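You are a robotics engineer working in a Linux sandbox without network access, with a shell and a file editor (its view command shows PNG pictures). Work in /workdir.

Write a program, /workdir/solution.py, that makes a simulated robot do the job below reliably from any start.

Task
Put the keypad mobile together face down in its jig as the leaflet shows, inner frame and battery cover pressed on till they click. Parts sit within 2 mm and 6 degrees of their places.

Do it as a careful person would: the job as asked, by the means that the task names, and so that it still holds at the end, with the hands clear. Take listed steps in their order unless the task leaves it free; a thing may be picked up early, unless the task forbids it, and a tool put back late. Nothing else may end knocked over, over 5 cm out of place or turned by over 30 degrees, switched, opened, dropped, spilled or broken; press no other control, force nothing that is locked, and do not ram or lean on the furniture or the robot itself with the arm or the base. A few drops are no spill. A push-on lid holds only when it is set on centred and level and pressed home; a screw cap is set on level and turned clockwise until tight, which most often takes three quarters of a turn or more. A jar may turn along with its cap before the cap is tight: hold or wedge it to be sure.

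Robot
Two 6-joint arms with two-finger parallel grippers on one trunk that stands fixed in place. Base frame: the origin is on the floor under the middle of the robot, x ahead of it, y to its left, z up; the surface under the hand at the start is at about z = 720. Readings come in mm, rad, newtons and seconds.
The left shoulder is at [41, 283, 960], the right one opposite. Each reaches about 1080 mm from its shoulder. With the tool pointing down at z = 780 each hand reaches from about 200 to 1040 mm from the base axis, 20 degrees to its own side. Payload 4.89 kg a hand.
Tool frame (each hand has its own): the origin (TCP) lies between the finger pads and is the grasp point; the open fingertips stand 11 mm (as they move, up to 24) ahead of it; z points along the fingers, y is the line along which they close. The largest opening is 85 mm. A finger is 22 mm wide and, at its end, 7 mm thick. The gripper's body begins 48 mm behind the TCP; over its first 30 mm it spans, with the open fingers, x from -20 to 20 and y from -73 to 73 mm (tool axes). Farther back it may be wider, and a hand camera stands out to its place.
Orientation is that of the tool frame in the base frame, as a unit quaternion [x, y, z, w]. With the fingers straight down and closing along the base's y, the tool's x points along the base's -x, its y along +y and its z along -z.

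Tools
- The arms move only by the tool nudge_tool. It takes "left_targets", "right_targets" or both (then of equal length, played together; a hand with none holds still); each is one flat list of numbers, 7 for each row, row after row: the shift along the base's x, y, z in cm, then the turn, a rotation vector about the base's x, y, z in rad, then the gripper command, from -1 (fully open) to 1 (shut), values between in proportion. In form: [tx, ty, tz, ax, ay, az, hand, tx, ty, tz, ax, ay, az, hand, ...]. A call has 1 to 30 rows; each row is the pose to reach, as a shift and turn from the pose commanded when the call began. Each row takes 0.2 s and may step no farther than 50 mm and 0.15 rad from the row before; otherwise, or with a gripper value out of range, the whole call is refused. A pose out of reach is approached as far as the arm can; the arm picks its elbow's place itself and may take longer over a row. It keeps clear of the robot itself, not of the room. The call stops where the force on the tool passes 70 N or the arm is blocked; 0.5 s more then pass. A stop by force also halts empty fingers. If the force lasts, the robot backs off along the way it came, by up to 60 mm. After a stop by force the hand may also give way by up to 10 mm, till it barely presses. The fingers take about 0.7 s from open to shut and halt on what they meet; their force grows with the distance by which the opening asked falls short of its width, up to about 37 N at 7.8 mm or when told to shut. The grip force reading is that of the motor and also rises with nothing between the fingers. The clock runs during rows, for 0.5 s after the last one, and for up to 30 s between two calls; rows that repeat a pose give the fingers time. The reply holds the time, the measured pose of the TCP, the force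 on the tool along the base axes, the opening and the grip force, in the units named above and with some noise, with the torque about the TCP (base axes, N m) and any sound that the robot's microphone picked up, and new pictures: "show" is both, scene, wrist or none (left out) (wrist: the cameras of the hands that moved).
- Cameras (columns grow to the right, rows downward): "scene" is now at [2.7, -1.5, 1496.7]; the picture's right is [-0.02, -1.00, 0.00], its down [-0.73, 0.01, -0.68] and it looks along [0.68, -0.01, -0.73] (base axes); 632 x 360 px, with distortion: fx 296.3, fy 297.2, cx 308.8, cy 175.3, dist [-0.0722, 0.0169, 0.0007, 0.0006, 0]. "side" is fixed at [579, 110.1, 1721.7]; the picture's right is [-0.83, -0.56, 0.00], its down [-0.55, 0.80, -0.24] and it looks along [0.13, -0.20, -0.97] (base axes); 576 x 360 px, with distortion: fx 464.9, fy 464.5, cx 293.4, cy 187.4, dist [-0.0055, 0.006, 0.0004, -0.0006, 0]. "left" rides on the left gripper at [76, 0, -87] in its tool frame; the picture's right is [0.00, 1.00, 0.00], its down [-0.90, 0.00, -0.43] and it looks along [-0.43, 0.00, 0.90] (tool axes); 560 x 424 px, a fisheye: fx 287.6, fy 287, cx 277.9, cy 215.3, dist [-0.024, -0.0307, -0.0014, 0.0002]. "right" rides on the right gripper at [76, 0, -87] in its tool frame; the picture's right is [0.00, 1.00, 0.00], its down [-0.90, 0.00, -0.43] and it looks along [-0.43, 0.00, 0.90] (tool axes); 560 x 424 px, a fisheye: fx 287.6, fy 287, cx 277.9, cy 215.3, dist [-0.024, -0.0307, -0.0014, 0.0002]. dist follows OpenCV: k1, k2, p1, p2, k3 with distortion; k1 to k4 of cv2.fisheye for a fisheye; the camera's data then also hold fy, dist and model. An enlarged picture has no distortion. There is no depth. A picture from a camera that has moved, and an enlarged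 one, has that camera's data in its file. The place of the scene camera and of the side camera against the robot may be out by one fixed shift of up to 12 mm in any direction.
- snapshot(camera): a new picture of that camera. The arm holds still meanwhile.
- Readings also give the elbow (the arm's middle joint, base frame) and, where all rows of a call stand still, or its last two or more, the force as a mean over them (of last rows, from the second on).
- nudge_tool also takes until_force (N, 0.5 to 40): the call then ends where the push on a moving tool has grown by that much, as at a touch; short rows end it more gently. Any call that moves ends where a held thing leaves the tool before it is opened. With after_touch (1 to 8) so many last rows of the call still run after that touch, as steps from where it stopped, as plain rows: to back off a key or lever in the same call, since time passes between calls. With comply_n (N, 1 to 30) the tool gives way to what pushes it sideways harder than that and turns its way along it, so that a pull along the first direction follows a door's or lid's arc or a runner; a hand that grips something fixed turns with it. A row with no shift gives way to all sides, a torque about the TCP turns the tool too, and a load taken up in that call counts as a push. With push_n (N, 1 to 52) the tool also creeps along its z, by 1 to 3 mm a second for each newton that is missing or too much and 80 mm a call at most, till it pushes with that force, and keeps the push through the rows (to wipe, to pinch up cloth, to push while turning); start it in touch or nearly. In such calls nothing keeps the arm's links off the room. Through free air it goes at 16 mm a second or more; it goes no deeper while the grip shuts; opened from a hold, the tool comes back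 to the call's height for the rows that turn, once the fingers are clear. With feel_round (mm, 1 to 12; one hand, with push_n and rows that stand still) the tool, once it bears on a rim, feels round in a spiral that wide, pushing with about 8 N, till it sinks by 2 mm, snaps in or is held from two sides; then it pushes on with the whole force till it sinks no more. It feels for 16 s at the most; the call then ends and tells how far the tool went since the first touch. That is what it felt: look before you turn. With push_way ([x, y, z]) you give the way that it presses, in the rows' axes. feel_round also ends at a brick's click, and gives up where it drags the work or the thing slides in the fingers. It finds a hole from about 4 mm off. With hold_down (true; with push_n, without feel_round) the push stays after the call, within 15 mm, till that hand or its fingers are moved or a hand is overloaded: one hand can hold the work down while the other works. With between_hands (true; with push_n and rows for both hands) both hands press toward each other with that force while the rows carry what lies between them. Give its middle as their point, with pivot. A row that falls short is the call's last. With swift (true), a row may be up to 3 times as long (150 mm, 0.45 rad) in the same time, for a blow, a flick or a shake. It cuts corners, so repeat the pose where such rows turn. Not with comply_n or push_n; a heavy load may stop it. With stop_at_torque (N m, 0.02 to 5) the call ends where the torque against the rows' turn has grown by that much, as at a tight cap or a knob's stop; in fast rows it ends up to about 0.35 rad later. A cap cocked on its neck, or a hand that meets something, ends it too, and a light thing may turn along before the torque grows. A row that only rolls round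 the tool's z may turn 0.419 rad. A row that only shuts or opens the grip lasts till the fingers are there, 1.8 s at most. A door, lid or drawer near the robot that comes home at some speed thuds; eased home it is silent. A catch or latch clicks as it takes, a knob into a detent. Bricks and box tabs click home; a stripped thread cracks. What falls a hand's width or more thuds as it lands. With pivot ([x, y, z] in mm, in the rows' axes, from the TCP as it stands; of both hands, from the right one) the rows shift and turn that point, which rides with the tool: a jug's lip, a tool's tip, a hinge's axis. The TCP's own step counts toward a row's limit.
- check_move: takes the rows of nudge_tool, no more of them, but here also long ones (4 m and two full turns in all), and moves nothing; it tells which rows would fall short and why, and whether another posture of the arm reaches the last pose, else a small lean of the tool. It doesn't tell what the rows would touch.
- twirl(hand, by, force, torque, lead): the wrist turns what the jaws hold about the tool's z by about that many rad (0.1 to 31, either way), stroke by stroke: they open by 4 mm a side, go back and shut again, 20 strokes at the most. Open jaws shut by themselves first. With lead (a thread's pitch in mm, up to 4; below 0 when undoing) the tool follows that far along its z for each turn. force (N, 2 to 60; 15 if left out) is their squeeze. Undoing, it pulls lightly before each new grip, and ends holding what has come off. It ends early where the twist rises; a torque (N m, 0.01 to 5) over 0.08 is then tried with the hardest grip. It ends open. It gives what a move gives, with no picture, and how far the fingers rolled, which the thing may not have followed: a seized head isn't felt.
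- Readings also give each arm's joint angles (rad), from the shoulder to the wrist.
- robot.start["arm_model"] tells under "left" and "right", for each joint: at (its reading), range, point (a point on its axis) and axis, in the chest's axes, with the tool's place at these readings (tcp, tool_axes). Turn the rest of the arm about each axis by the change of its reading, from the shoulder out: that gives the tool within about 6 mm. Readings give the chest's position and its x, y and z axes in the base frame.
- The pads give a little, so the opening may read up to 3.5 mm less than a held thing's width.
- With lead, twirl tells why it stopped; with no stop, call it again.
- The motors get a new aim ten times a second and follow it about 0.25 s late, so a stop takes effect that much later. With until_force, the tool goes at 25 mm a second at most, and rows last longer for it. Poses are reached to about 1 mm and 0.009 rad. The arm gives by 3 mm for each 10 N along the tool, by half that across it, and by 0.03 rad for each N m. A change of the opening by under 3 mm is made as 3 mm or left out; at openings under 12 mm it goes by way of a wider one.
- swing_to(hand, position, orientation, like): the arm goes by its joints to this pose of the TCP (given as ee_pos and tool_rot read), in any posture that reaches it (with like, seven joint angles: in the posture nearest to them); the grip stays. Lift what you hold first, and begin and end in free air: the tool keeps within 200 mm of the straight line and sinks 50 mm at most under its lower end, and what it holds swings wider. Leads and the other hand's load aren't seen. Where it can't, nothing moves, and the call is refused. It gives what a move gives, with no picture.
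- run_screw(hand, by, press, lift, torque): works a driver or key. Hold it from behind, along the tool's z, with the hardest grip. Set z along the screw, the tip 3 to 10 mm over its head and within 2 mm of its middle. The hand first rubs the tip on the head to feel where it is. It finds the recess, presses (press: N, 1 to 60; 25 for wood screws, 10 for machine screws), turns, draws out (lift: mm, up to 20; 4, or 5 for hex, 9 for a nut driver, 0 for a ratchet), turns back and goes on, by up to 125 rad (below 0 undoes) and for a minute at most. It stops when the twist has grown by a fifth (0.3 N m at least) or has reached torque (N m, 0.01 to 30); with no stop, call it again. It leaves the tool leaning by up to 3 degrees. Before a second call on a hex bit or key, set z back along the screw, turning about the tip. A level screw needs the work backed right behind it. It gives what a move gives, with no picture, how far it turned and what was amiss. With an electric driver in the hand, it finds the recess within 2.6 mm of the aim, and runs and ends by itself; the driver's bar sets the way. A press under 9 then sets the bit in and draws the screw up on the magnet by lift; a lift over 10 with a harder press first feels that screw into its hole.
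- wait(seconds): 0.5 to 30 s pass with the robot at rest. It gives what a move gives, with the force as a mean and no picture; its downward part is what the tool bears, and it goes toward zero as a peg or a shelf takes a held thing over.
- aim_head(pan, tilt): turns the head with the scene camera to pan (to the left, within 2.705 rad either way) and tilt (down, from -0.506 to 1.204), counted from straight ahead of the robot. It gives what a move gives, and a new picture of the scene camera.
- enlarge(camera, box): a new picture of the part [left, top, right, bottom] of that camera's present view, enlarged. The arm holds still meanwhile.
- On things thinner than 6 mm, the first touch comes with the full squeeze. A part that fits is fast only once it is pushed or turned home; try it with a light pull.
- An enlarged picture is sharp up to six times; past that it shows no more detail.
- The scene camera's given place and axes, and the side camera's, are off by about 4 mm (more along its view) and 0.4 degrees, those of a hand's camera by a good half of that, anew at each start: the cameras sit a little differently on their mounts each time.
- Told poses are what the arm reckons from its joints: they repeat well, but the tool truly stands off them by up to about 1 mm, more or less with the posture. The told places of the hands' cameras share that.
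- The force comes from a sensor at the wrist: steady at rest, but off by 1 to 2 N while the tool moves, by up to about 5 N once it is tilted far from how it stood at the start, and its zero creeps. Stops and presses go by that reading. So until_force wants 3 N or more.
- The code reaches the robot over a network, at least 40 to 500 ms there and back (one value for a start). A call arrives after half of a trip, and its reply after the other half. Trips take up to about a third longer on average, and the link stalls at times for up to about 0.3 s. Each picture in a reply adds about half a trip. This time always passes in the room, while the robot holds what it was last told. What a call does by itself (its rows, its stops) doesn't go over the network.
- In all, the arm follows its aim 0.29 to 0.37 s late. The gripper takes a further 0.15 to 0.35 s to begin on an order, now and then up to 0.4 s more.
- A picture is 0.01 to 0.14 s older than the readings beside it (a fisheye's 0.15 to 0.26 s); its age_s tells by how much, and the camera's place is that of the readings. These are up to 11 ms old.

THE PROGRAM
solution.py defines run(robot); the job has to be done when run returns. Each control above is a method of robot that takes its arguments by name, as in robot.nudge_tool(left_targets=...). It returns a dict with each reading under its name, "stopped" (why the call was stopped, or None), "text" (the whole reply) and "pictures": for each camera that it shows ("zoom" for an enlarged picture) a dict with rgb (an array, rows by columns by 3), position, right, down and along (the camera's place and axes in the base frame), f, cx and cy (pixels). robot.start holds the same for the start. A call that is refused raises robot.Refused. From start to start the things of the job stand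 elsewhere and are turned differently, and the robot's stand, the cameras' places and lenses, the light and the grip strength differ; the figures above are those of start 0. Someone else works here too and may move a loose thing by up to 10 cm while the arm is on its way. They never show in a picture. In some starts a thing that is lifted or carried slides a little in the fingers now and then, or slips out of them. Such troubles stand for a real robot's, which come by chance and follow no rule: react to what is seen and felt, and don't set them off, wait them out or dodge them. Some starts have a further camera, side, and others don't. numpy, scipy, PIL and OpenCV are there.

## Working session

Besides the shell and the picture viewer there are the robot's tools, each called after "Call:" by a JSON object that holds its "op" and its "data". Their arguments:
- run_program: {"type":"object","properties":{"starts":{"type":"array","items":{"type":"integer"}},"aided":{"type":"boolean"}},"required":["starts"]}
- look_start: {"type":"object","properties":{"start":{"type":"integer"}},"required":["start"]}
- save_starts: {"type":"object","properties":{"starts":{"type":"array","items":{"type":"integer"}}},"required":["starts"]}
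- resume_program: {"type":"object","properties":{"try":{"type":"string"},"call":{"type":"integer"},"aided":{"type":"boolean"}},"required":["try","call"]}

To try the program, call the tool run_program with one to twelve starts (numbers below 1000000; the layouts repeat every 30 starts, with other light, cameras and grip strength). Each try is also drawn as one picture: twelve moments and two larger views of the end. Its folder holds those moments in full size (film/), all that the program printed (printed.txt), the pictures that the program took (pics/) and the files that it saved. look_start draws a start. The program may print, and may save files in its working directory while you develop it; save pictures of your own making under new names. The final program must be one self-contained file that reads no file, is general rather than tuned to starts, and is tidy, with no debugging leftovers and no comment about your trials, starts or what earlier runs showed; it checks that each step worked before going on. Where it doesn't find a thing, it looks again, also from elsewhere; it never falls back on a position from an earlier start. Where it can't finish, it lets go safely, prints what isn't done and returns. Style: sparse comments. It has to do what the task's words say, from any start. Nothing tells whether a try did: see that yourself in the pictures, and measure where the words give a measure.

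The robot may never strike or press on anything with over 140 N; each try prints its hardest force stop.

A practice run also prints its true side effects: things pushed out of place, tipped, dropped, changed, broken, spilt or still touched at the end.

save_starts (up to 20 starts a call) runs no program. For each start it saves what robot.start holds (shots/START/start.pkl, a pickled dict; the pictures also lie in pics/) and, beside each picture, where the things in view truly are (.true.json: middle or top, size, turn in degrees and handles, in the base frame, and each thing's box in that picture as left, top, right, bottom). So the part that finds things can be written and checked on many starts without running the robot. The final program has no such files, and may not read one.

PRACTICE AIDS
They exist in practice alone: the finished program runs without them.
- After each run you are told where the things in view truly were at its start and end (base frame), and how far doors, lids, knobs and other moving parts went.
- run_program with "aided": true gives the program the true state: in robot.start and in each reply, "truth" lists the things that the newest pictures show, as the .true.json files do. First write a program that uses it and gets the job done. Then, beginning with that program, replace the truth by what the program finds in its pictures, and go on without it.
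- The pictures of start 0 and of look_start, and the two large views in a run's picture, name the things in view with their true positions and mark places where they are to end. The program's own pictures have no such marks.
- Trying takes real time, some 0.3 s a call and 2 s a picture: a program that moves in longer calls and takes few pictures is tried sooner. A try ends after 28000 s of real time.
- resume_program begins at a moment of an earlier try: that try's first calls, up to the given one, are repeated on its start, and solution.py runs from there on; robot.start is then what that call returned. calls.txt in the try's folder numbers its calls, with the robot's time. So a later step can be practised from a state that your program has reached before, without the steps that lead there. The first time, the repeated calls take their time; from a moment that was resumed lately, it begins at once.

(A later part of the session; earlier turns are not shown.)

```bash
cd /workdir && cat src/i_job.py; cat devlog.py
```

```text
# ---------------------------------------------------------------- the job

class Job(Scout):
    def __init__(self, robot):
        super().__init__(robot)
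        self.failed = Counter()

    def plan(self, part):
        """The cheapest grasp, with the seat that it brings the part to, if it can."""
        bench, pose = self.bench, self.bench.loose[part]
        boxes, on_table = bench.obstacles(part, 2), pose.p[2] < TABLE + 1.6
        best = (np.inf, None, None)
        for direct in (True, False)[not (on_table or part.long):]:
            hold = part.hold if direct or not on_table else min(part.hold, 0.4)
            for grasp in grasps(part, self.arms, direct, max(hold, 0) if on_table else hold):
                arm, cost = grasp.arm, grasp.cost + (0 if direct else 300 if part is BOARD else 30)
                if cost >= best[0]:
                    break
                tool = grasp.tool(pose)
                if not arm.serves(tool):
                    continue
                cost += (clash(tool, grasp.opening, boxes, bench) + 150 * abs(tool.r.apply([0, 1, 0])[2])
                         + (arm is not self.working) + 12 * self.failed[grasp.kind])
                if not direct and cost < best[0]:
                    best = (cost, grasp, None)
                for seat in grasp.seats(bench.seat(part)) if direct else []:
                    there = grasp.tool(seat)
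                    if cost < best[0] and arm.serves(there):
                        outward = np.linalg.norm(((there @ arm.camera).p - bench.jig.p)[:2])
                        total = cost + clash(there.moved(1.5 * UP), grasp.span + 5, boxes, bench) + outward / 20
                        if total < best[0]:
                            best = (total, grasp, seat)
        if best[1] is None:
            raise Trouble(f'the {part.name} lies out of reach')
        note('plan', best[0], best[1].arm.side, best[1].direct, 'q', best[1].quarter, 'lean', np.degrees(best[1].lean), 'shift', best[1].shift, 'skew', np.degrees(best[1].skew))
        return best[1:]

    def aim_at(self, grasp):
        """Looks at the part from over the grasp; tells whether the grasp still suits."""
        part, arm, bench = grasp.part, grasp.arm, self.bench
        known = bench.loose[part]
        if not self.travel(arm, grasp.tool(known).moved(45 * UP), grasp.opening):
            raise Trouble(f'something stands in the way to the {part.name}')
        pose, match = spot(part.shape, arm.look(part.shape.box(known, 12).corners()), known, 12)
        if match < 0.67:
            bench.not_at[part].append(known.p)
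            bench.lose(part, known.p)
            raise Trouble(f'the {part.name} is not where it was')
        off = known.inv() @ pose
        bench.loose[part] = known @ off.level(0)
        return np.linalg.norm(off.p) < 4 and abs(off.yaw) < 0.15

    def pick(self, grasp):
        """Grips a part; returns its pose in the hand."""
        part, arm, bench = grasp.part, grasp.arm, self.bench
        shape, pose = part.shape, bench.loose[part]
        tool = grasp.tool(pose)
        tips = tool.p[2] + low_corner(tool.r, grasp.span - 2)[2]
        level = pose.tilt < 0.03 and (pose.p[2] < TABLE + 1.6 or part is BOARD and not bench.over_jig(pose.p))
        if not level and part.guide and not part.long and bench.phone().gap(pose.p, 2) < 0:
            tips = max(tips, bench.seat(part.guide).p[2] + part.guide.crown + 0.4)
        above = max(pose.p[2] + shape.height + 4, TABLE + 12)
        arm.settle(Pose([*tool.p[:2], above - low_corner(tool.r, arm.width)[2]], tool.r), 0.8)
        met = arm.touch(above - (TABLE - 5 if level else tips - 1.5))
        floor = arm.floor()
        if (not met or abs(floor - TABLE) > 2.5) if level else floor > tips + 1.5:
            raise Trouble(f'the fingers are held up beside the {part.name}')
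        error = (floor - TABLE) * level
        tips = max(tips + error, floor + 0.2 * met)
        arm.settle(Pose([*tool.p[:2], tips - low_corner(tool.r, grasp.span - 2)[2]], tool.r))
        arm.jaws(grasp.width - 1.5 if part is BOARD and grasp.hold >= 0 else 0)
        note('gripped', arm.width, 'h', arm.floor() - error - pose.p[2], 'floor', floor)
        if not grasp.width - 5 < arm.width < grasp.span + 2:
            arm.jaws(grasp.opening)
            raise Trouble(f'the fingers missed the {part.name}')
        arm.grasp = grasp
        bench.lose(part, pose.p)
        near = arm.tool @ grasp.tool(ORIGIN).inv()
        if level:
            near = near.level(pose.p[2] + error)
        if grasp.direct:
            near = self.in_hand(grasp, near, *((0.05, 0.005) if level else (2.0, 0.05)))
        return arm.tool.inv() @ near

    def in_hand(self, grasp, near, rise, pitch):
        """Where the held part is now; pads that grip it squarely leave it free only in their own plane."""
        shape, play = grasp.part.shape, abs(grasp.skew)
        view = grasp.arm.look(shape.box(near, 5 + 25 * play).corners())
        pose, match = spot(shape, view, near, grasp.free(7, 0.5 + 35 * play), 0.015 + play,
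                           rise + 4 * play, np.add(grasp.free(0.005, pitch), play / 5))
        if match < 0.5:
            raise Trouble(f'the {grasp.part.name} is not seen between the fingers')
        return pose

    def carry_level(self, grasp):
        return self.bench.top() + 7 - min(grasp.hold, 0) + 3 * grasp.part.long + 25 * abs(grasp.skew)

    def carry(self, grasp, goal):
        """Takes the held part to a pose: low, but over all things, and turning it where there is room."""
        arm, bench = grasp.arm, self.bench
        here = arm.aim @ grasp.tool(ORIGIN).inv()
        way = here.p + np.linspace(0, 1, 21)[:, None] * (goal.p - here.p)
        bulk = bench.at(bench.bulky, way)
        level = max(self.carry_level(grasp), here.p[2] + 5 * bench.over_jig(here.p, 30))
        if bulk.max() > max(bulk[0] + 5, -grasp.part.shape.size.max() / 2 - 15):
            level = TABLE + 95
        clear = way[np.argmax(bulk < -115)] if bulk.min() < -115 else goal.p
        for pose in (here, Pose(clear, here.r), goal):
            arm.go(grasp.tool(pose.level(level)), step=25, hold=0)
        arm.go(grasp.tool(goal))

    def lookout(self, grasp, seat):
        """A pose for the held part near its seat from which the camera sees enough of the jig."""
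        arm, bench = grasp.arm, self.bench
        points, normals = bench.jig.apply(JIG.points[~JIG.foot]), np.abs(JIG.normals[~JIG.foot, :2])

        def worth(pose):
            tool = arm.within_reach(grasp.tool(pose))
            view = View(arm.lens, hand_boxes(tool, arm.width) + [grasp.part.shape.box(pose, 2), bench.phone()])
            view.pose = tool @ arm.camera
            ends, sides = normals[view.sees(points, view.project(points), 12)].sum(0) / normals.sum(0)
            return min(ends, 0.4) + min(sides, 0.4) - np.linalg.norm(pose.p - seat.p) / 400

        above = seat.level(self.carry_level(grasp))
        return max((above.moved(bench.jig.r.apply([along, 0, 0])) for along in range(-60, 61, 10)), key=worth)

    def release(self, grasp, width):
        grasp.arm.grasp = None
        grasp.arm.jaws(width)
        grasp.arm.lift(14)

    def set_down(self, grasp):
        """Lays the held part on bare table, or the board on its rest."""
        part, arm, bench = grasp.part, grasp.arm, self.bench
        for last in (False, False, True):
            stops = [Pose(place, bench.jig.r * turn(k * np.pi / 2))
                     for place in bench.free_places(part)[:10] for k in range(4)]
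            if part is BOARD and bench.board_rest:
                stops[:0] = [bench.board_rest.moved(BOARD_REST.top * UP).turned(yaw) for yaw in (0, np.pi)]
            boxes = bench.obstacles(part, 2)
            costs = [k / 4 + 2 * (k % 2) + (grasp.tool(stop).r * arm.aim.r.inv()).magnitude()
                     + clash(grasp.tool(stop), grasp.opening, boxes, bench) + 1000 * (not arm.serves(grasp.tool(stop)))
                     for k, stop in enumerate(stops)]
            stop = stops[np.argmin(costs)]
            self.carry(grasp, stop.moved(14 * UP))
            if arm.touch(20) and arm.tool.p[2] - grasp.tool(stop).p[2] < 4 + 6 * part.long or last:
                break
            bench.block(stop.p)
        self.release(grasp, grasp.opening)
        bench.record(part, stop)
        bench.not_at[part].clear()

    def place(self, grasp, held, seat):
        part, arm, bench = grasp.part, grasp.arm, self.bench
        self.carry(grasp, self.lookout(grasp, seat))
        seat = self.sight(arm, part, part.shape.box(arm.tool @ held, 2))[0].turned(seat.yaw - bench.seat(part).yaw)
        for _ in range(3):
            arm.go(seat.level(self.carry_level(grasp)) @ held.inv())
            before = arm.tool @ held
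            now = self.in_hand(grasp, before, *((1.0, 0.03) if part.long else (0.3, 0.01)))
            slid, held = before.inv() @ now, arm.tool.inv() @ now
            note('slid', slid)
            if np.linalg.norm(slid.p) > (12 if part.long else 0.9):
                raise Trouble(f'the {part.name} has slid in the fingers')
            if slid.r.magnitude() < 0.025:
                break
        goal = seat @ held.inv()
        arm.settle(goal.moved(9 * UP))
        arm.touch(13, 5)
        note('proud', part.name, arm.tool.p - goal.p)
        if arm.tool.p[2] - goal.p[2] > (6.5 if part.long else 3.5):
            raise Trouble(f'the {part.name} is held up over its seat')
        arm.rub(4, seat.yaw)
        note('rubbed', part.name, arm.tool.p - goal.p)
        self.release(grasp, grasp.span + 5)

    def feel(self, point):
        """Brings shut fingertips down on a point of the phone; returns their arm."""
        def cost(option):
            arm, pose = option
            return (60 * (np.pi - pose.tilt) + 6 * (arm is not self.working)
                    + (pose.r * arm.aim.r.inv()).magnitude() + 1000 * (not arm.serves(pose)))

        turns = [(pointing_down(self.bench.jig.yaw + side, lean), lean)
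                 for side in (0, np.pi) for lean in np.radians(range(-24, 25, 2))]
        poses = [Pose(point - low_corner(r, 0) * (1 if lean else UP), r) for r, lean in turns]
        arm, goal = min(product(self.arms, poses), key=cost)
        if self.travel(arm, goal.moved(16 * UP), 0):
            arm.settle(goal.moved(12 * UP), 1.0)
            arm.touch(15, 4)
        return arm

    def check(self, part):
        """Rubs a part home and makes sure that it sits in its place."""
        bench, seat = self.bench, self.bench.seat(part)
        crown, proud = seat.apply(part.crown * UP), 1.5 * part.clicks
        off = bench.misfit(part, bench.loose.get(part, seat))
        bench.lose(part, seat.p)
        for swing in (0, 1.2, -1.2):
            shift = seat.r.apply(off.p) * [1, 1, 0]
            arm = self.feel(crown + shift)
            note('first', arm.floor() - crown[2])
            if -2 < arm.floor() - crown[2] < proud + 5:
                arm.rub(3, seat.yaw, -shift)
            high = arm.floor() - crown[2]
            arm.lift(20)
            arm.go(Pose([*arm.aim.p[:2], TRAVEL - 30], pointing_down(swing or heading(arm.aim.r))), 85, hold=4)
            seen, view = self.sight(arm, part, part.shape.box(seat, 2))
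            pose, match = spot(part.shape, view, seen.moved(np.clip(high, 0, 5) * UP), 7, np.pi, 0.3, 0.01)
            off = bench.misfit(part, seat @ seen.inv() @ pose)
            note('sits', part.name, off, 'high', high, 'm', match)
            if match < 0.55:
                off = ORIGIN
            elif np.linalg.norm(off.p[:2]) < 1.3 and abs(off.yaw) < 0.07 and -2 < high < 1.3 + 1.5 * proud:
                return
            elif abs(off.yaw) > 0.2:
                break
        raise Trouble(f'the {part.name} does not sit in its place')

    def clicks(self):
        return sum(arm.clicks for arm in self.arms)

    def click(self, part, clicks):
        seat = self.bench.seat(part)
        for x, force in ((0, 33), (0, 40), (-40, 40), (40, 40), (0, 40)):
            arm = self.feel(seat.apply([x, 0, part.crown]))
            arm.touch(force / 2, force)
            arm.lift(20)
            note('pressed', x, force, self.clicks() - clicks)
            if self.clicks() > clicks:
                return
        raise Trouble(f'the {part.name} does not click')

    def recover(self, trouble):
        """Frees the hand after a step that went wrong."""
        arm = self.working
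        for _ in range(3):
            try:
                if arm and arm.grasp:
                    grasp = arm.grasp
                    arm.go(arm.aim, hold=3)
                    if isinstance(trouble, Slip) or arm.width < grasp.width - 5:
                        self.bench.lose(grasp.part, arm.tool.p)
                        self.release(grasp, grasp.span + 5)
                    else:
                        self.set_down(grasp)
                return
            except Trouble as further:
                trouble = further

    def nearly_home(self, part):
        off = self.bench.misfit(part, self.bench.loose[part])
        return np.linalg.norm(off.p[:2]) < 5 and abs(off.p[2]) < 5 and abs(off.yaw) < 0.15 and off.tilt < 0.4

    def fit_part(self, part):
        rubbed, clicks = False, self.clicks()
        for _ in range(12):
            grasp = None
            try:
                self.find(part)
                if rubbed or not self.nearly_home(part):
                    grasp, seat = self.plan(part)
                    if not self.aim_at(grasp):
                        continue
                    held = self.pick(grasp)
                    rubbed, clicks = False, self.clicks()
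                    if not seat:
                        self.set_down(grasp)
                        continue
                    self.place(grasp, held, seat)
                rubbed = True
                self.check(part)
                if part.clicks:
                    self.click(part, clicks)
                self.bench.fitted.append(part)
                return
            except Trouble as trouble:
                print(f'Trying again, as {trouble}.')
                note('TROUBLE', trouble)
                self.failed[grasp and grasp.kind] += 1
                self.recover(trouble)
        raise Trouble(f'the {part.name} could not be fitted')


def run(robot):
    job = Job(robot)
    try:
        job.prepare()
        for part in STEPS:
            if part not in job.bench.fitted:
                job.fit_part(part)
        print('The mobile is assembled.')
    except (Trouble, robot.Refused) as trouble:
        job.recover(trouble)
        print(f'Stopped, as {trouble}. Not fitted:', ', '.join(part.name for part in STEPS if part not in job.bench.fitted))
    for arm in job.arms:
        with suppress(Trouble):
            job.park(arm)


# ---- development hooks
import pickle as _pk, time as _tm, traceback as _tb
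np.set_printoptions(precision=2, suppress=True, linewidth=200)
_LOG, _TXT, _ST = [], [], {}
def _f(a):
    if isinstance(a, (float, np.floating)): return '%.2f' % a
    if isinstance(a, Pose): return '%s y%.1f t%.1f' % (a.p, np.degrees(a.yaw), np.degrees(a.tilt))
    return str(a)
def note(*a):
    _TXT.append('[%d] ' % _ST.get('n', 0) + ' '.join(_f(x) for x in a))
def _pp(p): return (p.p, p.r.as_quat())
def _plain(v):
    d = dict(v.__dict__)
    for k in ('told', 'pose'): d[k] = _pp(d[k])
    d['covers'] = [(_pp(b.pose), b.low, b.high) for b in d['covers']]
    d['rgb'] = cv2.imencode('.jpg', d['rgb'], [cv2.IMWRITE_JPEG_QUALITY, 98, cv2.IMWRITE_JPEG_SAMPLING_FACTOR, cv2.IMWRITE_JPEG_SAMPLING_FACTOR_444])[1]
    return d
_SH = {p.name: p.shape for p in STEPS}; _SH['jig'] = JIG
_PT = {p.name: p for p in STEPS}
_spot = spot
def spot(shape, view, near, *a, **k):
    pose, match = _spot(shape, view, near, *a, **k)
    name = [n for n, s in _SH.items() if s is shape][0]
    who = [f.name for f in _tb.extract_stack()[:-1] if f.name != '<listcomp>'][-1]
    if who != 'calibrate':
        note('  spot#%d' % len(_LOG), who, name, pose, 'd', pose.p - near.p, 'm', match)
    _LOG.append(dict(name=name, who=who, view=_plain(view), near=_pp(near), args=a, pose=_pp(pose), match=match))
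    return pose, match
_chart = Bench.chart
def _chart2(self, views):
    t = _tm.time(); _chart(self, views)
    _ST.setdefault('charts', []).append(([_plain(v) for v in views], _pp(self.jig)))
    note('chart %.0fs' % (_tm.time() - t), 'missing', [p.name for p in STEPS if p not in self.loose and p not in self.fitted], 'jig', self.jig)
Bench.chart = _chart2
class _Robot:
    def __init__(s, r): s.r = r; s.start = r.start; s.Refused = r.Refused
    def __getattr__(s, name):
        f = getattr(s.r, name)
        def call(**k):
            _ST['n'] = _ST.get('n', 0) + 1
            res = f(**k)
            if res.get('stopped') and 'as much as was asked' not in res['stopped']: note('  STOP', res['stopped'][:200])
            for l in res['text'].split('\n'):
                if 'heard' in l: note('  SOUND', l[:200])
            if res.get('truth'): _ST['truth'] = res['truth']
            return res
        return call
def _enc(o):
    if isinstance(o, Pose): return ('POSE', o.p, o.r.as_quat())
    if isinstance(o, Part): return ('PART', o.name)
    if isinstance(o, dict): return {_enc(k): _enc(v) for k, v in o.items()}
    if isinstance(o, list): return [_enc(v) for v in o]
    return o
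def _dec(o):
    if isinstance(o, tuple) and o and isinstance(o[0], str) and o[0] == 'POSE': return Pose(o[1], Rot.from_quat(o[2]))
    if isinstance(o, tuple) and o and isinstance(o[0], str) and o[0] == 'PART': return _PT[o[1]]
    if isinstance(o, dict): return {_dec(k): _dec(v) for k, v in o.items()}
    if isinstance(o, list): return [_dec(v) for v in o]
    return o
import zlib as _zl
def _snap(self, part):
    _ST.setdefault('states', {})[_ST.get('n', 0)] = _zl.compress(_pk.dumps(dict(step=STEPS.index(part), bench=_enc(self.bench.__dict__), working=self.working and self.working.side,
        arms=[_enc({k: (dict(v, rgb=np.zeros_like(v['rgb'])) if k == 'lens' else v) for k, v in a.__dict__.items() if k != 'robot'}) for a in self.arms])), 1)
_fit_part = Job.fit_part
def _fit_part2(self, part):
    _snap(self, part)
    note('==', part.name)
    return _fit_part(self, part)
Job.fit_part = _fit_part2
_find = Job.find
def _find2(self, part):
    if part in self.bench.last_seen or part not in self.bench.loose:
        _snap(self, part)
        note('-- find', part.name)
    return _find(self, part)
Job.find = _find2
RESUME = None
def _restore(robot, state):
    state = _pk.loads(_zl.decompress(state))
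    job = Job.__new__(Job); job.bench = Bench(); job.bench.__dict__.update(_dec(state['bench'])); job.arms = []
    job.asides = cycle([70, -70, 0]); job.failed = Counter()
    for d in state['arms']:
        a = Arm.__new__(Arm); a.grasp = None; a.__dict__.update(_dec(d)); a.robot = robot; job.arms.append(a)
    job.working = {a.side: a for a in job.arms}.get(state['working'])
    return job
def _resumed(robot):
    import glob
    state = _pk.load(open(glob.glob('/workdir/runs/%s*/log.pkl' % RESUME[0])[0], 'rb'))['states'][RESUME[1]]
    _ST['n'] = RESUME[1]
    job = _restore(robot, state)
    if 'experiment' in globals(): return experiment(job)
    job.prepare = lambda: None
    job.bench.last_seen = {p: v for p, v in job.bench.last_seen.items() if p not in job.bench.loose}
    globals()['Job'] = lambda robot: job
    if len(RESUME) > 2: del STEPS[RESUME[2]:]
    _run(robot)
_run = run
def run(robot):
    t = _tm.time()
    try:
        (_resumed if RESUME else _run)(_Robot(robot))
    except Exception:
        print(_tb.format_exc()[-1500:])
    finally:
        open('notes.txt', 'w').write('\n'.join(_TXT) + '\n')
        _pk.dump(dict(log=_LOG, charts=_ST.get('charts'), states=_ST.get('states')), open('log.pkl', 'wb'))
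        print('real %.0fs cpu %.0fs' % (_tm.time() - t, _tm.process_time()))
```

```bash
cd /workdir && cat src/b_shapes.py src/c_vision.py; python brief.py 032 2>&1 | tail -40; cat show.py brief.py lastpics.py ed.py
```

```text
# ---------------------------------------------------------------- shapes

COLOURS = dict(
    table=(128, 140, 152), blue=(62, 95, 168), black=(48, 51, 56), dark=(62, 66, 74), grey=(96, 104, 116),
    pale=(143, 149, 162), silver=(172, 175, 183), white=(210, 214, 218), red=(182, 74, 70),
    gold=(190, 172, 115), brass=(170, 148, 85), amber=(205, 138, 55), orange=(182, 123, 92),
    yellow=(203, 193, 100), green=(50, 124, 80), navy=(38, 48, 86), brown=(150, 112, 78))


def tone(rgb):
    """Brightness and two colour axes, in which a change of light is a mere offset."""
    r, g, b = np.moveaxis(np.log(np.asarray(rgb, np.float32) + 14), -1, 0)
    return np.stack([(r + g + b) / 3, 0.9 * (r - b), 1.2 * (g - (r + b) / 2)], -1)


class Patch:
    """A level rectangle with round corners; `foot` is the lower end of its side walls."""

    def __init__(self, colour, z, lx, ly=None, r=0.0, x=0.0, y=0.0, foot=None, weight=1.0):
        self.colour, self.z, self.foot, self.weight = colour, z, foot, weight
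        self.mid = np.array([x, y], float)
        self.r = lx / 2 if ly is None else max(r, 0.01)
        self.core = np.array([lx, ly or lx]) / 2 - self.r

    def distance(self, xy):
        d = np.abs(xy - self.mid) - self.core
        return np.linalg.norm(np.maximum(d, 0), axis=-1) + np.minimum(d.max(-1), 0) - self.r

    def rim(self, gap):
        points, normals = [], []
        for k, sign in enumerate([(1, 1), (-1, 1), (-1, -1), (1, -1)]):
            corner = self.mid + self.core * sign
            n = int(round(self.r * np.pi / 2 / min(gap, 0.6 * self.r + 0.5)))
            for a in (k + (np.arange(n) + 0.5) / max(n, 1)) * np.pi / 2:
                normals.append(np.array([np.cos(a), np.sin(a)]))
                points.append(corner + self.r * normals[-1])
            out = np.array([np.cos((k + 1) * np.pi / 2), np.sin((k + 1) * np.pi / 2)])
            length = 2 * self.core[k % 2]
            n = int(round(length / gap))
            for t in (np.arange(n) + 0.5) / max(n, 1) * length:
                normals.append(out)
                points.append(corner + self.r * out + t * np.array([-out[1], out[0]]))
        return np.array(points), np.array(normals)


class Shape:
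    """The edges and colours of a thing seen from above; later patches cover earlier ones.

    `blocks` (x from, x to, y from, y to, height) make up its bulk and are mirrored in x and y.
    """

    def __init__(self, patches, period=2 * np.pi, blocks=()):
        self.patches, self.period = patches, period
        body = patches[0]
        self.size = 2 * (body.core + body.r)
        self.top = body.z
        self.height = max([patch.z for patch in patches] + [block[4] for block in blocks])
        self.blocks = blocks or [(0, self.size[0] / 2, 0, self.size[1] / 2, self.height)]
        gap = np.clip(self.size.sum() / 70, 0.6, 2.0)
        rows = []
        for k, patch in enumerate(patches):
            xy, out = patch.rim(gap)
            inner, outer = self.cover(xy - 0.3 * out), self.cover(xy + 0.3 * out)
            for q, n, i, o in zip(xy, out, inner, outer):
                if i != k or o > k or not patch.weight:
                    continue
                step = tone(COLOURS[patches[o].colour if o >= 0 else 'table']) - tone(COLOURS[patch.colour])
                rows.append([*q, patch.z, *n, 0, *step, patch.weight, o < 0, 0, k])
                if patch.foot is not None:
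                    rows.append([*q, patch.foot, *n, 0, *step, patch.weight, o < 0, 1, k])
        rows = np.array(rows)
        self.points, self.normals, self.steps = rows[:, :3], rows[:, 3:6], rows[:, 6:9]
        self.weights, self.outer, self.foot = rows[:, 9], rows[:, 10] > 0, rows[:, 11] > 0
        self.patch = rows[:, 12].astype(int)
        self.faint = ~self.steps.any(1)
        xy = np.array(list(product(np.linspace(-0.43, 0.43, 12), repeat=2))) * self.size
        xy = xy[np.all([np.abs(patch.distance(xy)) > 0.5 for patch in patches], 0) & (self.cover(xy) >= 0)]
        self.face = np.c_[xy, [patches[k].z for k in self.cover(xy)]]
        self.tones = tone([COLOURS[patches[k].colour] for k in self.cover(xy)])

    def cover(self, xy):
        index = np.full(len(xy), -1)
        for k, patch in enumerate(self.patches):
            index[patch.distance(xy) < 0] = k
        return index

    def box(self, pose, margin=0.0):
        half = self.size / 2 + margin
        return Box(pose, [*-half, 0], [*half, self.height])

    def solids(self, pose, margin):
        def spans(near, far):
            return [(near - margin, far + margin), (-far - margin, margin - near)] if near else [(-far - margin, far + margin)]

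        return [Box(pose, [x[0], y[0], -5], [x[1], y[1], z])
                for x0, x1, y0, y1, z in self.blocks for x in spans(x0, x1) for y in spans(y0, y1)]

# ---------------------------------------------------------------- vision

class View:
    """One picture with its camera. `covers` are boxes that stand in the way."""

    def __init__(self, picture, covers=()):
        self.rgb = picture.get('rgb')
        axes = np.array([picture['right'], picture['down'], picture['along']], float).T
        self.pose = self.told = Pose(picture['position'], Rot.from_matrix(axes))
        self.focal = np.array([picture['f'], picture.get('fy', picture['f'])])
        self.centre = np.array([picture['cx'], picture['cy']])
        self.model, self.dist = picture.get('model'), picture.get('dist')
        self.covers = list(covers)

    def past(self, covers):
        view = copy(self)
        view.covers = self.covers + covers
        return view

    def project(self, points, pose=None):
        x, y, z = (pose or self.pose).inv().apply(points).T
        z = np.maximum(z, 1e-3)
        a, b, k = x / z, y / z, self.dist
        r2 = a * a + b * b + 1e-12
        if self.model == 'fisheye':
            t = np.arctan(np.sqrt(r2))
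            m = t * (1 + k[0] * t**2 + k[1] * t**4 + k[2] * t**6 + k[3] * t**8) / np.sqrt(r2)
            a, b = a * m, b * m
        elif k is not None:
            m = 1 + k[0] * r2 + k[1] * r2**2 + k[4] * r2**3
            a, b = (a * m + 2 * k[2] * a * b + k[3] * (r2 + 2 * a * a),
                    b * m + 2 * k[3] * a * b + k[2] * (r2 + 2 * b * b))
        return self.centre + self.focal * np.stack([a, b], -1)

    def sees(self, points, pixels, margin=3):
        height, width = self.rgb.shape[:2]
        ok = (pixels > margin).all(1) & (pixels < [width - 1 - margin, height - 1 - margin]).all(1)
        if self.model == 'fisheye':
            ok &= np.linalg.norm(pixels - self.centre, axis=1) < 0.9 * self.focal[0]
        for cover in self.covers:
            ok[ok] = ~cover.hides(self.pose.p, points[ok])
        return ok

    def detail(self, point):
        """Pixels to the millimetre at a point."""
        return self.focal[0] / max((self.pose.inv().apply(point))[2], 1)

    def sample(self, pixels, blur=0.0):
        rgb = self.rgb.astype(np.float32)
        if blur > 0.3:
            rgb = cv2.GaussianBlur(rgb, (0, 0), blur)
        pixels = np.clip(pixels, -10, 10000).astype(np.float32)
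        return cv2.remap(rgb, pixels[..., 0], pixels[..., 1], cv2.INTER_LINEAR, borderMode=cv2.BORDER_REPLICATE)

    def tones(self, points):
        pixels = self.project(points)
        return tone(self.sample(pixels[None]))[0], self.sees(points, pixels)

    def likeness(self, shape, pose):
        """How well the colours at a place suit a shape, in the light that the table round it shows."""
        face, seen = self.tones(pose.apply(shape.face))
        ring, clear = self.tones(pose.apply((shape.points + 10 * shape.normals)[shape.outer]))
        if seen.mean() < 0.3 or not clear.any():
            return 0.0
        off = (face - shape.tones)[seen] - np.median(ring[clear], 0) + tone(COLOURS['table'])
        return float(np.exp(-0.5 * ((off / [0.45, 0.3, 0.2])**2).sum(1)).mean())


class Plan:
    """Views redrawn as a map of the plane z = 0 of `pose`, with the colour edges in it."""

    def __init__(self, views, pose, half, scale):
        self.pose, self.scale = pose, scale
        self.half = np.ceil(np.array(half) * scale).astype(int)
        ys, xs = np.mgrid[-self.half[1]:self.half[1] + 1, -self.half[0]:self.half[0] + 1] / scale
        points = pose.apply(np.stack([xs, ys, 0 * xs], -1).reshape(-1, 3))
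        self.rgb = np.zeros(xs.shape + (3,), np.float32)
        slope = np.zeros(xs.shape + (2, 3), np.float32)
        depth = np.zeros(xs.shape, np.float32)
        for view in views:
            pixels = view.project(points)
            seen = view.sees(points, pixels, 1).reshape(xs.shape)
            if not seen.any():
                continue
            inside = cv2.distanceTransform(seen.astype(np.uint8), cv2.DIST_C, 3)
            rgb = view.sample(pixels.reshape(xs.shape + (2,)), 0.4 * view.detail(points[seen.ravel()].mean(0)) / scale)
            smooth = tone(cv2.GaussianBlur(rgb, (0, 0), 0.9))
            use = (inside > depth) & (inside > 2)
            self.rgb[use], depth[use] = rgb[use], inside[use]
            slope[use] = np.stack(np.gradient(smooth, axis=(1, 0)), 2)[use]
        self.seen = depth > 0
        self.contrast = np.sqrt((slope**2).sum((2, 3)))
        unit = slope / np.hypot(self.contrast, 0.03)[:, :, None, None]
        gx, gy = unit[:, :, 0], unit[:, :, 1]
        self.layers = [np.dstack([gx, (gx**2 - gy**2).sum(-1)]), np.dstack([gy, 2 * (gx * gy).sum(-1)])]

    def points(self, rows, columns):
        xy = (np.stack([columns, rows], -1) - self.half) / self.scale
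        return self.pose.apply(np.c_[xy, np.zeros(len(xy))])

    def search(self, shape, yaws, allowed=None, count=1, apart=None, signed=False):
        """The best places of a shape whose top lies in the plane, as (score, pose), best first."""
        use = ~shape.foot & (np.abs(shape.points[:, 2] - shape.top) < 4)
        weights = shape.weights[use] / shape.weights[use].sum()
        steps = shape.steps[use] / (np.linalg.norm(shape.steps[use], axis=1, keepdims=True) + 1e-6)
        plain = np.where(shape.outer[use], 0.4 if signed else 1.0, shape.faint[use])
        reach = int(np.linalg.norm(shape.points[:, :2], axis=1).max() * self.scale) + 2
        if allowed is None:
            allowed = np.ones(self.seen.shape, bool)
        rows, columns = np.nonzero(allowed)
        if not len(rows):
            return []
        top, left, bottom, right = rows.min(), columns.min(), rows.max() + 1, columns.max() + 1
        layers = [np.pad(a, ((reach, reach), (reach, reach), (0, 0)))[top:bottom + 2 * reach, left:right + 2 * reach]
                  for a in self.layers]
        best = np.full((bottom - top, right - left), -1, np.float32)
        best_yaw = np.zeros_like(best)
        for yaw in yaws:
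            spot = np.rint(turn(yaw).apply(shape.points[use])[:, :2] * self.scale).astype(int) + reach
            nx, ny, _ = turn(yaw).apply(shape.normals[use]).T
            score = 0
            for layer, n, twice in zip(layers, (nx, ny), (nx**2 - ny**2, 2 * nx * ny)):
                kernel = np.zeros((2 * reach + 1, 2 * reach + 1, 4), np.float32)
                np.add.at(kernel, (spot[:, 1], spot[:, 0]),
                          np.c_[steps * (n * (1 - plain))[:, None], twice * plain] * weights[:, None])
                score = score + cv2.matchTemplate(layer, kernel, cv2.TM_CCORR)
            best_yaw[score > best] = yaw
            best = np.maximum(best, score)
        best[~allowed[top:bottom, left:right]] = -1
        found = []
        for _ in range(count):
            row, column = np.unravel_index(best.argmax(), best.shape)
            if best[row, column] <= 0:
                break
            r = self.pose.r * turn(best_yaw[row, column])
            at = self.points([row + top], [column + left])[0]
            found.append((float(best[row, column]), Pose(at - r.apply(UP) * shape.top, r)))
            cv2.circle(best, (int(column), int(row)), int((apart or shape.size.min() * 0.6) * self.scale) + 1, -1, -1)
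        return found


def yaw_range(shape, scale, spread=np.pi):
    step = min(2.0 / (np.linalg.norm(shape.size) / 2 * scale), 0.25)
    spread = min(spread, shape.period / 2)
    return np.linspace(-spread, spread, 2 * int(np.ceil(spread / step)) + 1) if spread > 0.01 else [0.0]


def find_edges(shape, view, pose, span):
    """Looks for each edge of the shape across its expected place, `span` mm to either side."""
    points, normals = pose.apply(shape.points), pose.r.apply(shape.normals)
    ray = view.pose.p - points
    facing = (ray * normals).sum(1) / np.linalg.norm(ray, axis=1)
    walled = np.array([p.foot is not None for p in shape.patches])[shape.patch]
    crease = walled & ~shape.foot & (facing > 0)
    pixels = view.project(points)
    shown = ~shape.faint & (~shape.foot | (facing > 0)) & (~crease | (facing > 0.15))
    index = np.nonzero(shown & view.sees(points, pixels, 5))[0]
    if not len(index):
        return index, np.zeros((0, 2)), np.zeros((0, 2)), np.zeros(0)
    points, normals, pixels, crease = points[index], normals[index], pixels[index], crease[index]
    along = view.project(points + 0.1 * np.cross(pose.r.apply(UP), normals)) - pixels
    along /= np.linalg.norm(along, axis=1, keepdims=True)
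    across = along[:, ::-1] * [1, -1]
    across *= np.sign(((view.project(points + 0.1 * normals) - pixels) * across).sum(1))[:, None]
    span = max(span * view.detail(pose.p), 1.5)
    offsets = np.arange(-np.ceil(span) - 3, np.ceil(span) + 3.1, 0.5)
    line = pixels[:, None] + offsets[:, None] * across[:, None]
    strips = view.sample(np.concatenate([line + k * along[:, None] for k in range(-2, 3)]))
    profile = strips.reshape((5,) + line.shape[:2] + (3,)).mean(0)
    slope = 2 * gaussian_filter1d(tone(profile), 1.8, axis=1, order=1)
    steps = np.where(crease[:, None], [-1.0, 0, 0], shape.steps[index])
    steps /= np.linalg.norm(steps, axis=1, keepdims=True) + 1e-6
    free = shape.outer[index] & ~crease
    response = np.where(free[:, None], np.linalg.norm(slope * [0.7, 1.3, 1.3], axis=2), (slope * steps[:, None]).sum(2))
    peaks = (response >= np.roll(response, 1, 1)) & (response >= np.roll(response, -1, 1)) & (np.abs(offsets) <= span)
    rank = np.where(peaks, np.sqrt(np.maximum(response, 0)) * np.exp(-0.5 * (offsets / span)**2), 0)
    rows, at = np.arange(len(index)), rank.argmax(1)
    strength = np.where(rank.max(1) > 0, response[rows, at], 0)
    # The place comes from the plain grey levels, which blur shifts to neither side.
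    plain = gaussian_filter1d(profile, 1.8, axis=1, order=1)
    plain = (plain * plain[rows, at][:, None]).sum(2)
    at = np.clip(at, 4, len(offsets) - 5)
    for _ in range(3):
        at = at + (plain[rows, at + 1] > plain[rows, at]) - (plain[rows, at - 1] > plain[rows, at])
    a, b, c = plain[rows, at - 1], plain[rows, at], plain[rows, at + 1]
    offset = offsets[at] + 0.5 * np.clip(0.5 * (a - c) / np.minimum(a - 2 * b + c, -1e-9), -1, 1)
    weight = shape.weights[index] * np.where(crease, 0.25, 1) * np.clip(strength / 0.02 - 0.4, 0, 1)
    return index, pixels + offset[:, None] * across, across, weight


def nudged(pose, change):
    return pose @ Pose(change[:3], Rot.from_rotvec(change[3:6]))


def fit(shape, views, guess, slack, spans=(1.5, 0.7, 0.3, 0.2), mount=None):
    """Fits a shape's pose to the edges in the views.

    `slack` is the doubt about the guess in x, y, z and the three turns. With `mount`, six more
    values are fitted: how the camera truly sits. Returns the pose, the share of the edges in
    view that were found, the share in view, and the mount.
    """
    slack = np.array(slack, float)
    x = np.zeros(len(slack))

    def misses(x, edges):
        pose = nudged(guess, x)
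        return np.concatenate([
            ((view.project(pose.apply(shape.points[index]), mount and view.told @ nudged(mount, x[6:])) - at)
             * across).sum(1) / view.detail(pose.p) for view, (index, at, across, _) in edges])

    for span in spans:
        if mount:
            for view in views:
                view.pose = view.told @ nudged(mount, x[6:])
        edges = [(view, find_edges(shape, view, nudged(guess, x), span)) for view in views]
        edges = [e for e in edges if len(e[1][0])]
        if sum(len(e[1][0]) for e in edges) < 12:
            return guess, 0.0, 0.0, mount
        weight = np.concatenate([e[1][3] for e in edges])
        pixel = 1 / np.mean([view.detail(guess.p) for view, _ in edges])
        width = max(span / 4, 0.4 * pixel)
        tiny = 1e-3 * slack
        miss = misses(x, edges)
        slopes = np.stack([(misses(x + d, edges) - miss) / d.sum() for d in np.diag(tiny)], 1)
        change = np.zeros(len(x))
        for soft in (2, 1.5, 1, 1, 1):
            left = miss + slopes @ change
            w = weight / (1 + (left / (soft * width))**2)**2 / (3 * width)**2
            change = -np.linalg.solve(slopes.T @ (slopes * w[:, None]) + np.diag(slack**-2.0),
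                                      slopes.T @ (w * miss) + x / slack**2)
        x = x + change
    index = np.concatenate([e[1][0] for e in edges])
    good = (np.abs(misses(x, edges)) < max(0.25, 1.2 * pixel)) & (weight > 0)
    support = (shape.weights[index] * good).sum() / shape.weights[index].sum()
    in_view = shape.weights[np.unique(index[~shape.foot[index]])].sum() / shape.weights[~shape.foot & ~shape.faint].sum()
    return nudged(guess, x), support, in_view, mount and nudged(mount, x[6:])


def spot(shape, view, near, reach, spread=np.pi, rise=0.3, tilt=0.003):
    """Finds a shape in one view, within `reach` of a pose along its x and y and turned by up to
    `spread`. Returns its pose and how well it matches."""
    reach, tilt = np.broadcast_to(reach, 2), np.broadcast_to(tilt, 2)
    scale = min(3.0, 110 / shape.size.max(), 150 / reach.max())
    plan = Plan([view], near @ Pose(shape.top * UP), reach + np.linalg.norm(shape.size) / 2, scale)
    cells = np.dstack(np.indices(plan.seen.shape)[::-1])
    allowed = (np.abs(cells - plan.half) <= reach * scale).all(2)
    wide = reach.min() > 30
    found = plan.search(shape, yaw_range(shape, scale, spread), allowed, 6 if wide else 3, None if wide else 1.0, wide)
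    guesses = [pose for _, pose in found]
    if spread > 3 and shape.period > 4:
        guesses += [pose.turned(np.pi) for pose in guesses[:2]]
    slack = [*np.minimum(reach, 3), rise, *tilt, min(spread, shape.period / 2, 0.1)]
    spans = [span for span in (4, 2.5) if span * scale < 3 or rise > 1.5] + [1.5, 0.7, 0.4, 0.3]
    best = near, 0.0
    for guess in [near] + guesses:
        pose, support, in_view, _ = fit(shape, [view], guess, slack, spans)
        match = support * min(1, in_view / 0.25) * (min(1, 0.4 + 1.2 * view.likeness(shape, pose)) if wide else 1)
        if match > best[1] + 0.03:
            best = pose, match
    return best


def crossing(views, points):
    """Where the lines of sight through these points meet."""
    rays = [point - view.pose.p for view, point in zip(views, points)]
    across = [np.eye(3) - np.outer(ray, ray) / (ray @ ray) for ray in rays]
    return np.linalg.solve(sum(across), sum(a @ point for a, point in zip(across, points)))


def locate(shape, views, near):
    """The full pose of a shape from two views, and how well it matches."""
    top, guesses = shape.top * UP, [near]
    for reach in (22, 4):
        found = [spot(shape, view, guesses[-1], reach, np.pi, 2.0, 0.15) for view in views]
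        middle = crossing(views, [pose.apply(top) for pose, _ in found])
        guesses += [Pose(middle - pose.r.apply(top), pose.r) for pose, _ in sorted(found, key=lambda f: f[1])]
    slack = [2, 2, 3, 0.2, 0.2, min(0.1, shape.period)]
    fits = [fit(shape, views, guess, slack, (2.5, 1.5, 0.7, 0.5, 0.4)) for guess in guesses]
    return max(((pose, support * min(1, in_view / 0.25)) for pose, support, in_view, _ in fits), key=lambda f: f[1])


def calibrate(views, jig):
    """How a camera sits on its hand, from views of the jig with the wrist turned."""
    poses, matches = zip(*[spot(JIG, view, jig, 20, 0.1, 3.0) for view in views])
    rows = np.vstack([np.c_[np.eye(3), -view.told.r.as_matrix()] for view in views] + [np.c_[np.zeros((3, 3)), np.eye(3) / 20]])
    x = np.linalg.lstsq(rows, np.concatenate([pose.p for pose in poses] + [np.zeros(3)]), rcond=None)[0]
    jig, support, _, mount = fit(JIG, views, Pose(x[:3], poses[np.argmax(matches)].r),
                                 [3, 3, 3, 0.002, 0.002, 0.02, 2, 2, 2, 0.003, 0.003, 0.003],
                                 (2.5, 1.5, 1, 0.7, 0.5), Pose(x[3:]))
    return jig, mount, support
   [411] examined main board [882.31 -18.08 721.74] y-90.3 t0.4 0.64
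   [416]   spot#136 aim_at main board [882.63 -19.1  721.74] y-90.7 t0.2 d [ 0.33 -1.02 -0.  ] m 0.58
   [416] TROUBLE the main board is not where it was
   [416] -- find main board
   [427]   spot#141 locate main board [882.41 -18.66 722.23] y89.3 t0.1 d [ 0.65 -0.23  0.47] m 0.54
   [427]   spot#142 locate main board [882.33 -18.6  722.09] y89.3 t0.2 d [ 0.57 -0.18  0.34] m 0.53
   [427]   spot#143 locate main board [882.4  -18.66 722.27] y89.3 t0.2 d [ 0.05 -0.01  0.02] m 0.54
   [427]   spot#144 locate main board [882.32 -18.6  722.14] y89.3 t0.2 d [-0.03  0.04 -0.11] m 0.53
   [427] examined main board [882.37 -18.63 722.15] y89.3 t0.0 0.54
   [435]   spot#145 locate main board [881.91 -17.64 727.6 ] y89.7 t4.0 d [ 1.72  1.5  -0.64] m 0.60
   [435]   spot#146 locate main board [881.51 -19.21 726.66] y-91.2 t4.0 d [ 1.33 -0.06 -1.58] m 0.50
   [435]   spot#147 locate main board [881.97 -17.71 727.31] y89.7 t3.9 d [-0.16  0.83  1.96] m 0.59
   [435]   spot#148 locate main board [881.82 -19.   723.82] y89.1 t1.8 d [-0.32 -0.46 -1.53] m 0.55
   [435] examined main board [881.69 -19.03 727.02] y89.6 t5.3 0.46
   [449] chart 47s missing [] jig [789.53 -79.99 720.  ] y-90.1 t0.0
   [459] examined main board [882.36 -18.52 721.94] y-90.2 t0.4 0.66
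   [463] TROUBLE the main board is not where it was
   [463] -- find main board
   [474] examined main board [882.2  -18.27 722.11] y89.7 t0.2 0.68
   [478] TROUBLE the main board is not where it was
   [478] -- find main board
   [489] examined main board [882.28 -18.41 721.83] y89.7 t0.4 0.66
   [494]   spot#175 aim_at main board [882.19 -18.49 722.05] y89.3 t0.4 d [-0.09 -0.08  0.22] m 0.51
   [494] TROUBLE the main board is not where it was
   [494] -- find main board
   [505]   spot#180 locate main board [882.22 -18.67 721.9 ] y-90.7 t0.2 d [ 0.31 -0.21  0.11] m 0.54
   [505]   spot#181 locate main board [881.92 -18.65 722.14] y-90.7 t0.3 d [ 0.02 -0.19  0.34] m 0.54
   [505]   spot#182 locate main board [882.21 -18.67 721.93] y-90.7 t0.2 d [ 0.14 -0.07 -0.12] m 0.54
   [505]   spot#183 locate main board [881.92 -18.65 722.17] y-90.7 t0.3 d [-0.15 -0.04  0.12] m 0.54
   [505] examined main board [882.11 -18.67 721.95] y-90.7 t0.2 0.54
   [513]   spot#184 locate main board [881.41 -17.56 727.61] y89.7 t4.2 d [ 1.15  1.7  -0.93] m 0.58
   [513]   spot#185 locate main board [881.3  -19.15 727.01] y88.8 t4.5 d [ 1.05  0.1  -1.53] m 0.47
   [513]   spot#186 locate main board [881.49 -17.64 727.25] y89.7 t4.0 d [-0.33  0.79  1.78] m 0.59
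   [513]   spot#187 locate main board [881.76 -18.91 723.75] y89.1 t1.7 d [-0.05 -0.48 -1.72] m 0.54
   [513] examined main board [882.1  -18.7  721.74] y89.3 t0.3 0.53
   [527] chart 52s missing ['main board'] jig [789.53 -79.99 720.  ] y-90.1 t0.0
   [537] examined main board [882.36 -18.13 721.79] y89.7 t0.5 0.66
   [542]   spot#196 aim_at main board [882.52 -18.85 721.75] y89.3 t0.5 d [ 0.16 -0.72 -0.04] m 0.56
   [542] TROUBLE the main board is not where it was
sits 0.8/0.2 0.4/-0.1 0.5/0.2 0.2/0.8 0.5/-1.0
import sys
from dv import *
run=sys.argv[1]; ids=[int(a) for a in sys.argv[2:]]
L=pickle.load(open(glob.glob(f'/workdir/runs/{run}*/log.pkl')[0],'rb'))['log']
P=lambda t: Pose(t[0],Rot.from_quat(t[1]))
ims=[]
for i in ids:
    e=L[i]; v=unplain(e['view']); im=overlay(SHAPES[e['name']],v,P(e['pose']))
    cv2.putText(im,'%d %s %s %.2f'%(i,e['who'],e['name'],e['match']),(4,16),0,0.5,(255,255,0),1,cv2.LINE_AA)
    ims.append(im)
save('/workdir/tmp/show.png',tile(ims,3 if len(ims)>4 else 2))
import sys,glob,re
for d in sorted(glob.glob(f'/workdir/runs/{sys.argv[1]}_start*'),key=lambda s:int(s.split('start')[-1])):
    print('#####',d)
    L=open(d+'/notes.txt').read().split('\n')
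    cur=''; S=[]
    for l in L:
        if '== ' in l: cur=l
        m=re.search(r' m ([\d.]+)$',l)
        if 'sits' in l:
            v=re.search(r'\[\s*(-?[\d.]+)\s+(-?[\d.]+)\s+(-?[\d.]+)\s*\] y(-?[\d.]+).*high (-?[\d.]+)',l)
            if v: S.append('%.1f/%.1f'%((float(v[1])**2+float(v[2])**2)**.5,float(v[5])))
        show=any(k in l for k in ('TROUBLE','STOP','examined','chart ','-- find')) or (m and float(m[1])<0.62 and 'search' not in l) or ('SOUND' in l and 'snap' not in l)
        if 'plan' in l and float(l.split()[2])>36: show=True
        if 'pressed' in l and l.endswith(' 0'): show=True
        if 'slid' in l and 'TROUBLE' not in l:
            v=re.search(r'\[\s*(-?[\d.]+)\s+(-?[\d.]+)\s+(-?[\d.]+)\s*\] y',l)
            if v and max(abs(float(v[i])) for i in (1,2,3))>1.1: show=True
        if show:
            if cur: print(cur); cur=''
            print('  ',l[:140])
    print('sits',' '.join(S))
import sys,glob
from PIL import Image
fs=sorted(glob.glob(f'/workdir/runs/{sys.argv[1]}*/pics/*zoom.png'))[-int(sys.argv[2]):]
ims=[Image.open(f).resize((480,480)) for f in fs]
c=3; r=(len(ims)+c-1)//c
o=Image.new('RGB',(480*c,480*r))
for k,i in enumerate(ims): o.paste(i,(480*(k%c),480*(k//c)))
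o.save('/workdir/tmp/a.png')
def sub(path, a, b):
    path='/workdir/'+path
    s=open(path).read(); assert s.count(a)==1,(path,a,s.count(a)); open(path,'w').write(s.replace(a,b))
```

```bash
cd /workdir && sed -n '/== main board/,/-- find/p' runs/032_start1/notes.txt; sed -n '/== main board/,/-- find/p' runs/032_start11/notes.txt; for s in 3 9 5 8 10; do sed -n '/== main board/,/== inner/p' runs/032_start$s/notes.txt | head -12; done; ls runs/032_start1 runs/032_start1/pics | head -40
```

```text
[192] == main board
[192] plan 5.96 right True q 0 lean 0.00 shift 0.00 skew 0.00
[197]   spot#38 aim_at main board [908.32 -84.14 728.04] y-78.6 t0.0 d [ 0.32 -0.14  0.04] m 0.94
[202] gripped 0.00 h 0.64 floor 720.06
[203] TROUBLE the fingers missed the main board
[203] plan 6.16 right True q 2 lean 2.00 shift 0.00 skew 0.00
[208]   spot#39 aim_at main board [895.35 -87.08 728.01] y-76.7 t0.0 d [-12.98  -2.95   0.01] m 0.36
[208] TROUBLE the main board is not where it was
[208] -- find main board
[210] == main board
[210] plan 6.21 right True q 0 lean 4.00 shift 0.00 skew 0.00
[214]   spot#45 aim_at main board [894.12 -18.39 727.81] y-92.4 t0.0 d [ 2.12 -0.39 -0.19] m 0.91
[219]   STOP stopped in row 3 (right hand): the held thing left the tool; the commanded pose is now the measured one
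[220] gripped 11.60 h 9.42 floor 720.08
[221] TROUBLE the fingers missed the main board
[221] plan 6.97 right True q 2 lean -4.00 shift 0.00 skew 0.00
[226]   spot#46 aim_at main board [894.24 -19.25 728.01] y-92.0 t0.0 d [ 0.12 -0.86  0.01] m 0.34
[226] TROUBLE the main board is not where it was
[226] -- find main board
[206] == main board
[206] plan 4.99 left True q 2 lean 2.00 shift 0.00 skew 0.00
[211]   spot#38 aim_at main board [916.11  70.33 728.14] y-77.5 t0.0 d [2.11 0.33 0.14] m 0.86
[218] gripped 44.00 h -1.64 floor 719.84
[219]   spot#39 in_hand main board [915.42  70.74 727.84] y-77.3 t0.1 d [-0.42  0.84  0.  ] m 0.68
[224]   spot#40 sight jig [839.77 -30.21 720.1 ] y-90.1 t0.0 d [ 0.09 -0.45  0.1 ] m 0.90
[224]   guide [ 0.07 -0.   -0.  ] y0.0 t0.0 0.76
[226]   spot#41 in_hand main board [839.36 -31.61 759.36] y-90.0 t0.2 d [-0.02 -0.81  1.01] m 0.89
[226] slid [ 0.81 -0.02  1.02] y-0.3 t0.1
[229] proud main board [ 0.37 -0.42  1.37]
[230] rubbed main board [-0.03 -0.22  1.27]
[235] first 0.23
[197] == main board
[197] plan 4.80 right True q 0 lean 0.00 shift 0.00 skew 0.00
[202]   spot#38 aim_at main board [856.59 -67.16 727.88] y-95.2 t0.1 d [ 0.59  0.84 -0.12] m 0.89
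[206] gripped 44.10 h -2.11 floor 720.00
[207]   spot#39 in_hand main board [857.17 -67.16 728.01] y-94.9 t0.1 d [ 0.17 -0.49  0.01] m 0.95
[212]   spot#40 sight jig [739.7  -80.13 720.2 ] y-89.9 t0.0 d [-0.08  0.21  0.2 ] m 0.90
[212]   guide [0.01 0.   0.  ] y-0.0 t0.0 0.03
[214]   spot#41 in_hand main board [740.34 -79.03 758.14] y-89.7 t0.4 d [-0.01  0.19  0.23] m 0.98
[214] slid [-0.19 -0.01  0.23] y0.0 t0.1
[217] proud main board [-0.05 -0.19  0.44]
[218] rubbed main board [ 0.15 -0.19  0.34]
[223] first 0.18
[214] == main board
[214] plan 18.26 left True q 2 lean 22.00 shift 0.00 skew 0.00
[220]   spot#39 aim_at main board [935.1  -23.17 728.02] y-67.6 t0.0 d [1.1  0.83 0.02] m 0.80
[226] gripped 44.00 h -2.02 floor 720.17
[227]   spot#40 in_hand main board [934.7  -23.6  728.17] y-67.7 t0.0 d [-0.   -0.09  0.  ] m 0.73
[232]   spot#41 sight jig [839.96 -80.14 720.24] y-89.9 t0.0 d [-0.01 -0.38  0.24] m 1.00
[232]   guide [ 0.   -0.06 -0.  ] y-0.0 t0.0 0.82
[234]   spot#42 in_hand main board [839.74 -80.66 758.47] y-89.7 t0.1 d [-0.03  0.15  0.4 ] m 0.88
[234] slid [-0.15 -0.03  0.4 ] y0.0 t0.1
[237] proud main board [-0.39 -0.21  0.74]
[238] rubbed main board [-0.89  0.09  0.64]
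[246] first 0.06
[301] == main board
[301] plan 22.99 right True q 0 lean 30.00 shift 0.00 skew 0.00
[306]   spot#62 aim_at main board [935.4   -9.95 727.95] y-89.8 t0.1 d [ 1.4   0.05 -0.05] m 0.81
[320] gripped 43.90 h -1.71 floor 720.07
[321]   spot#63 in_hand main board [934.08  -9.62 728.07] y-90.2 t0.1 d [ 0.36  1.42 -0.  ] m 0.95
[326]   spot#64 sight jig [840.25 -29.9  720.03] y-89.8 t0.0 d [ 0.35 -0.12  0.03] m 0.72
[326]   guide [-0.23  0.25  0.05] y-0.0 t0.0 0.89
[328]   spot#65 in_hand main board [839.56 -29.58 757.94] y-90.2 t0.7 d [-0.04 -0.01  0.26] m 0.95
[328] slid [ 0.01 -0.04  0.26] y0.1 t0.6
[331] proud main board [0.63 0.21 1.1 ]
[332] rubbed main board [0.13 0.21 1.  ]
[339] first 0.11
[220] == main board
[220] plan 25.31 left True q 2 lean 34.00 shift 0.00 skew 0.00
[225]   spot#42 aim_at main board [967.25  74.44 728.  ] y-84.7 t0.0 d [ 1.25  0.44 -0.  ] m 0.83
[231] gripped 43.90 h -2.13 floor 719.87
[232]   spot#43 in_hand main board [967.21  74.08 727.87] y-84.7 t0.0 d [ 0.03 -0.74  0.  ] m 0.81
[237]   spot#44 sight jig [839.99  19.69 720.26] y-90.2 t0.0 d [0.01 0.18 0.26] m 1.00
[237]   guide [0.   0.23 0.02] y0.1 t0.0 0.50
[239]   spot#45 in_hand main board [840.02  18.96 757.85] y-90.1 t0.1 d [0.01 0.19 0.21] m 0.90
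[239] slid [-0.19  0.01  0.21] y0.2 t0.2
[241] proud main board [ 0.61 -0.58  2.31]
[242] rubbed main board [ 0.61 -0.88  2.11]
[250] first 1.98
runs/032_start1:
calls.txt
film
film.png
log.pkl
notes.txt
pics
printed.txt
solution.py

runs/032_start1/pics:
000_left.json
000_left.png
000_right.json
000_right.png
000_scene.json
000_scene.png
000_side.json
000_side.png
005_zoom.json
005_zoom.png
009_zoom.json
009_zoom.png
015_zoom.json
015_zoom.png
018_zoom.json
018_zoom.png
023_zoom.json
023_zoom.png
027_zoom.json
027_zoom.png
031_zoom.json
031_zoom.png
035_zoom.json
035_zoom.png
041_zoom.json
041_zoom.png
045_zoom.json
045_zoom.png
049_zoom.json
```

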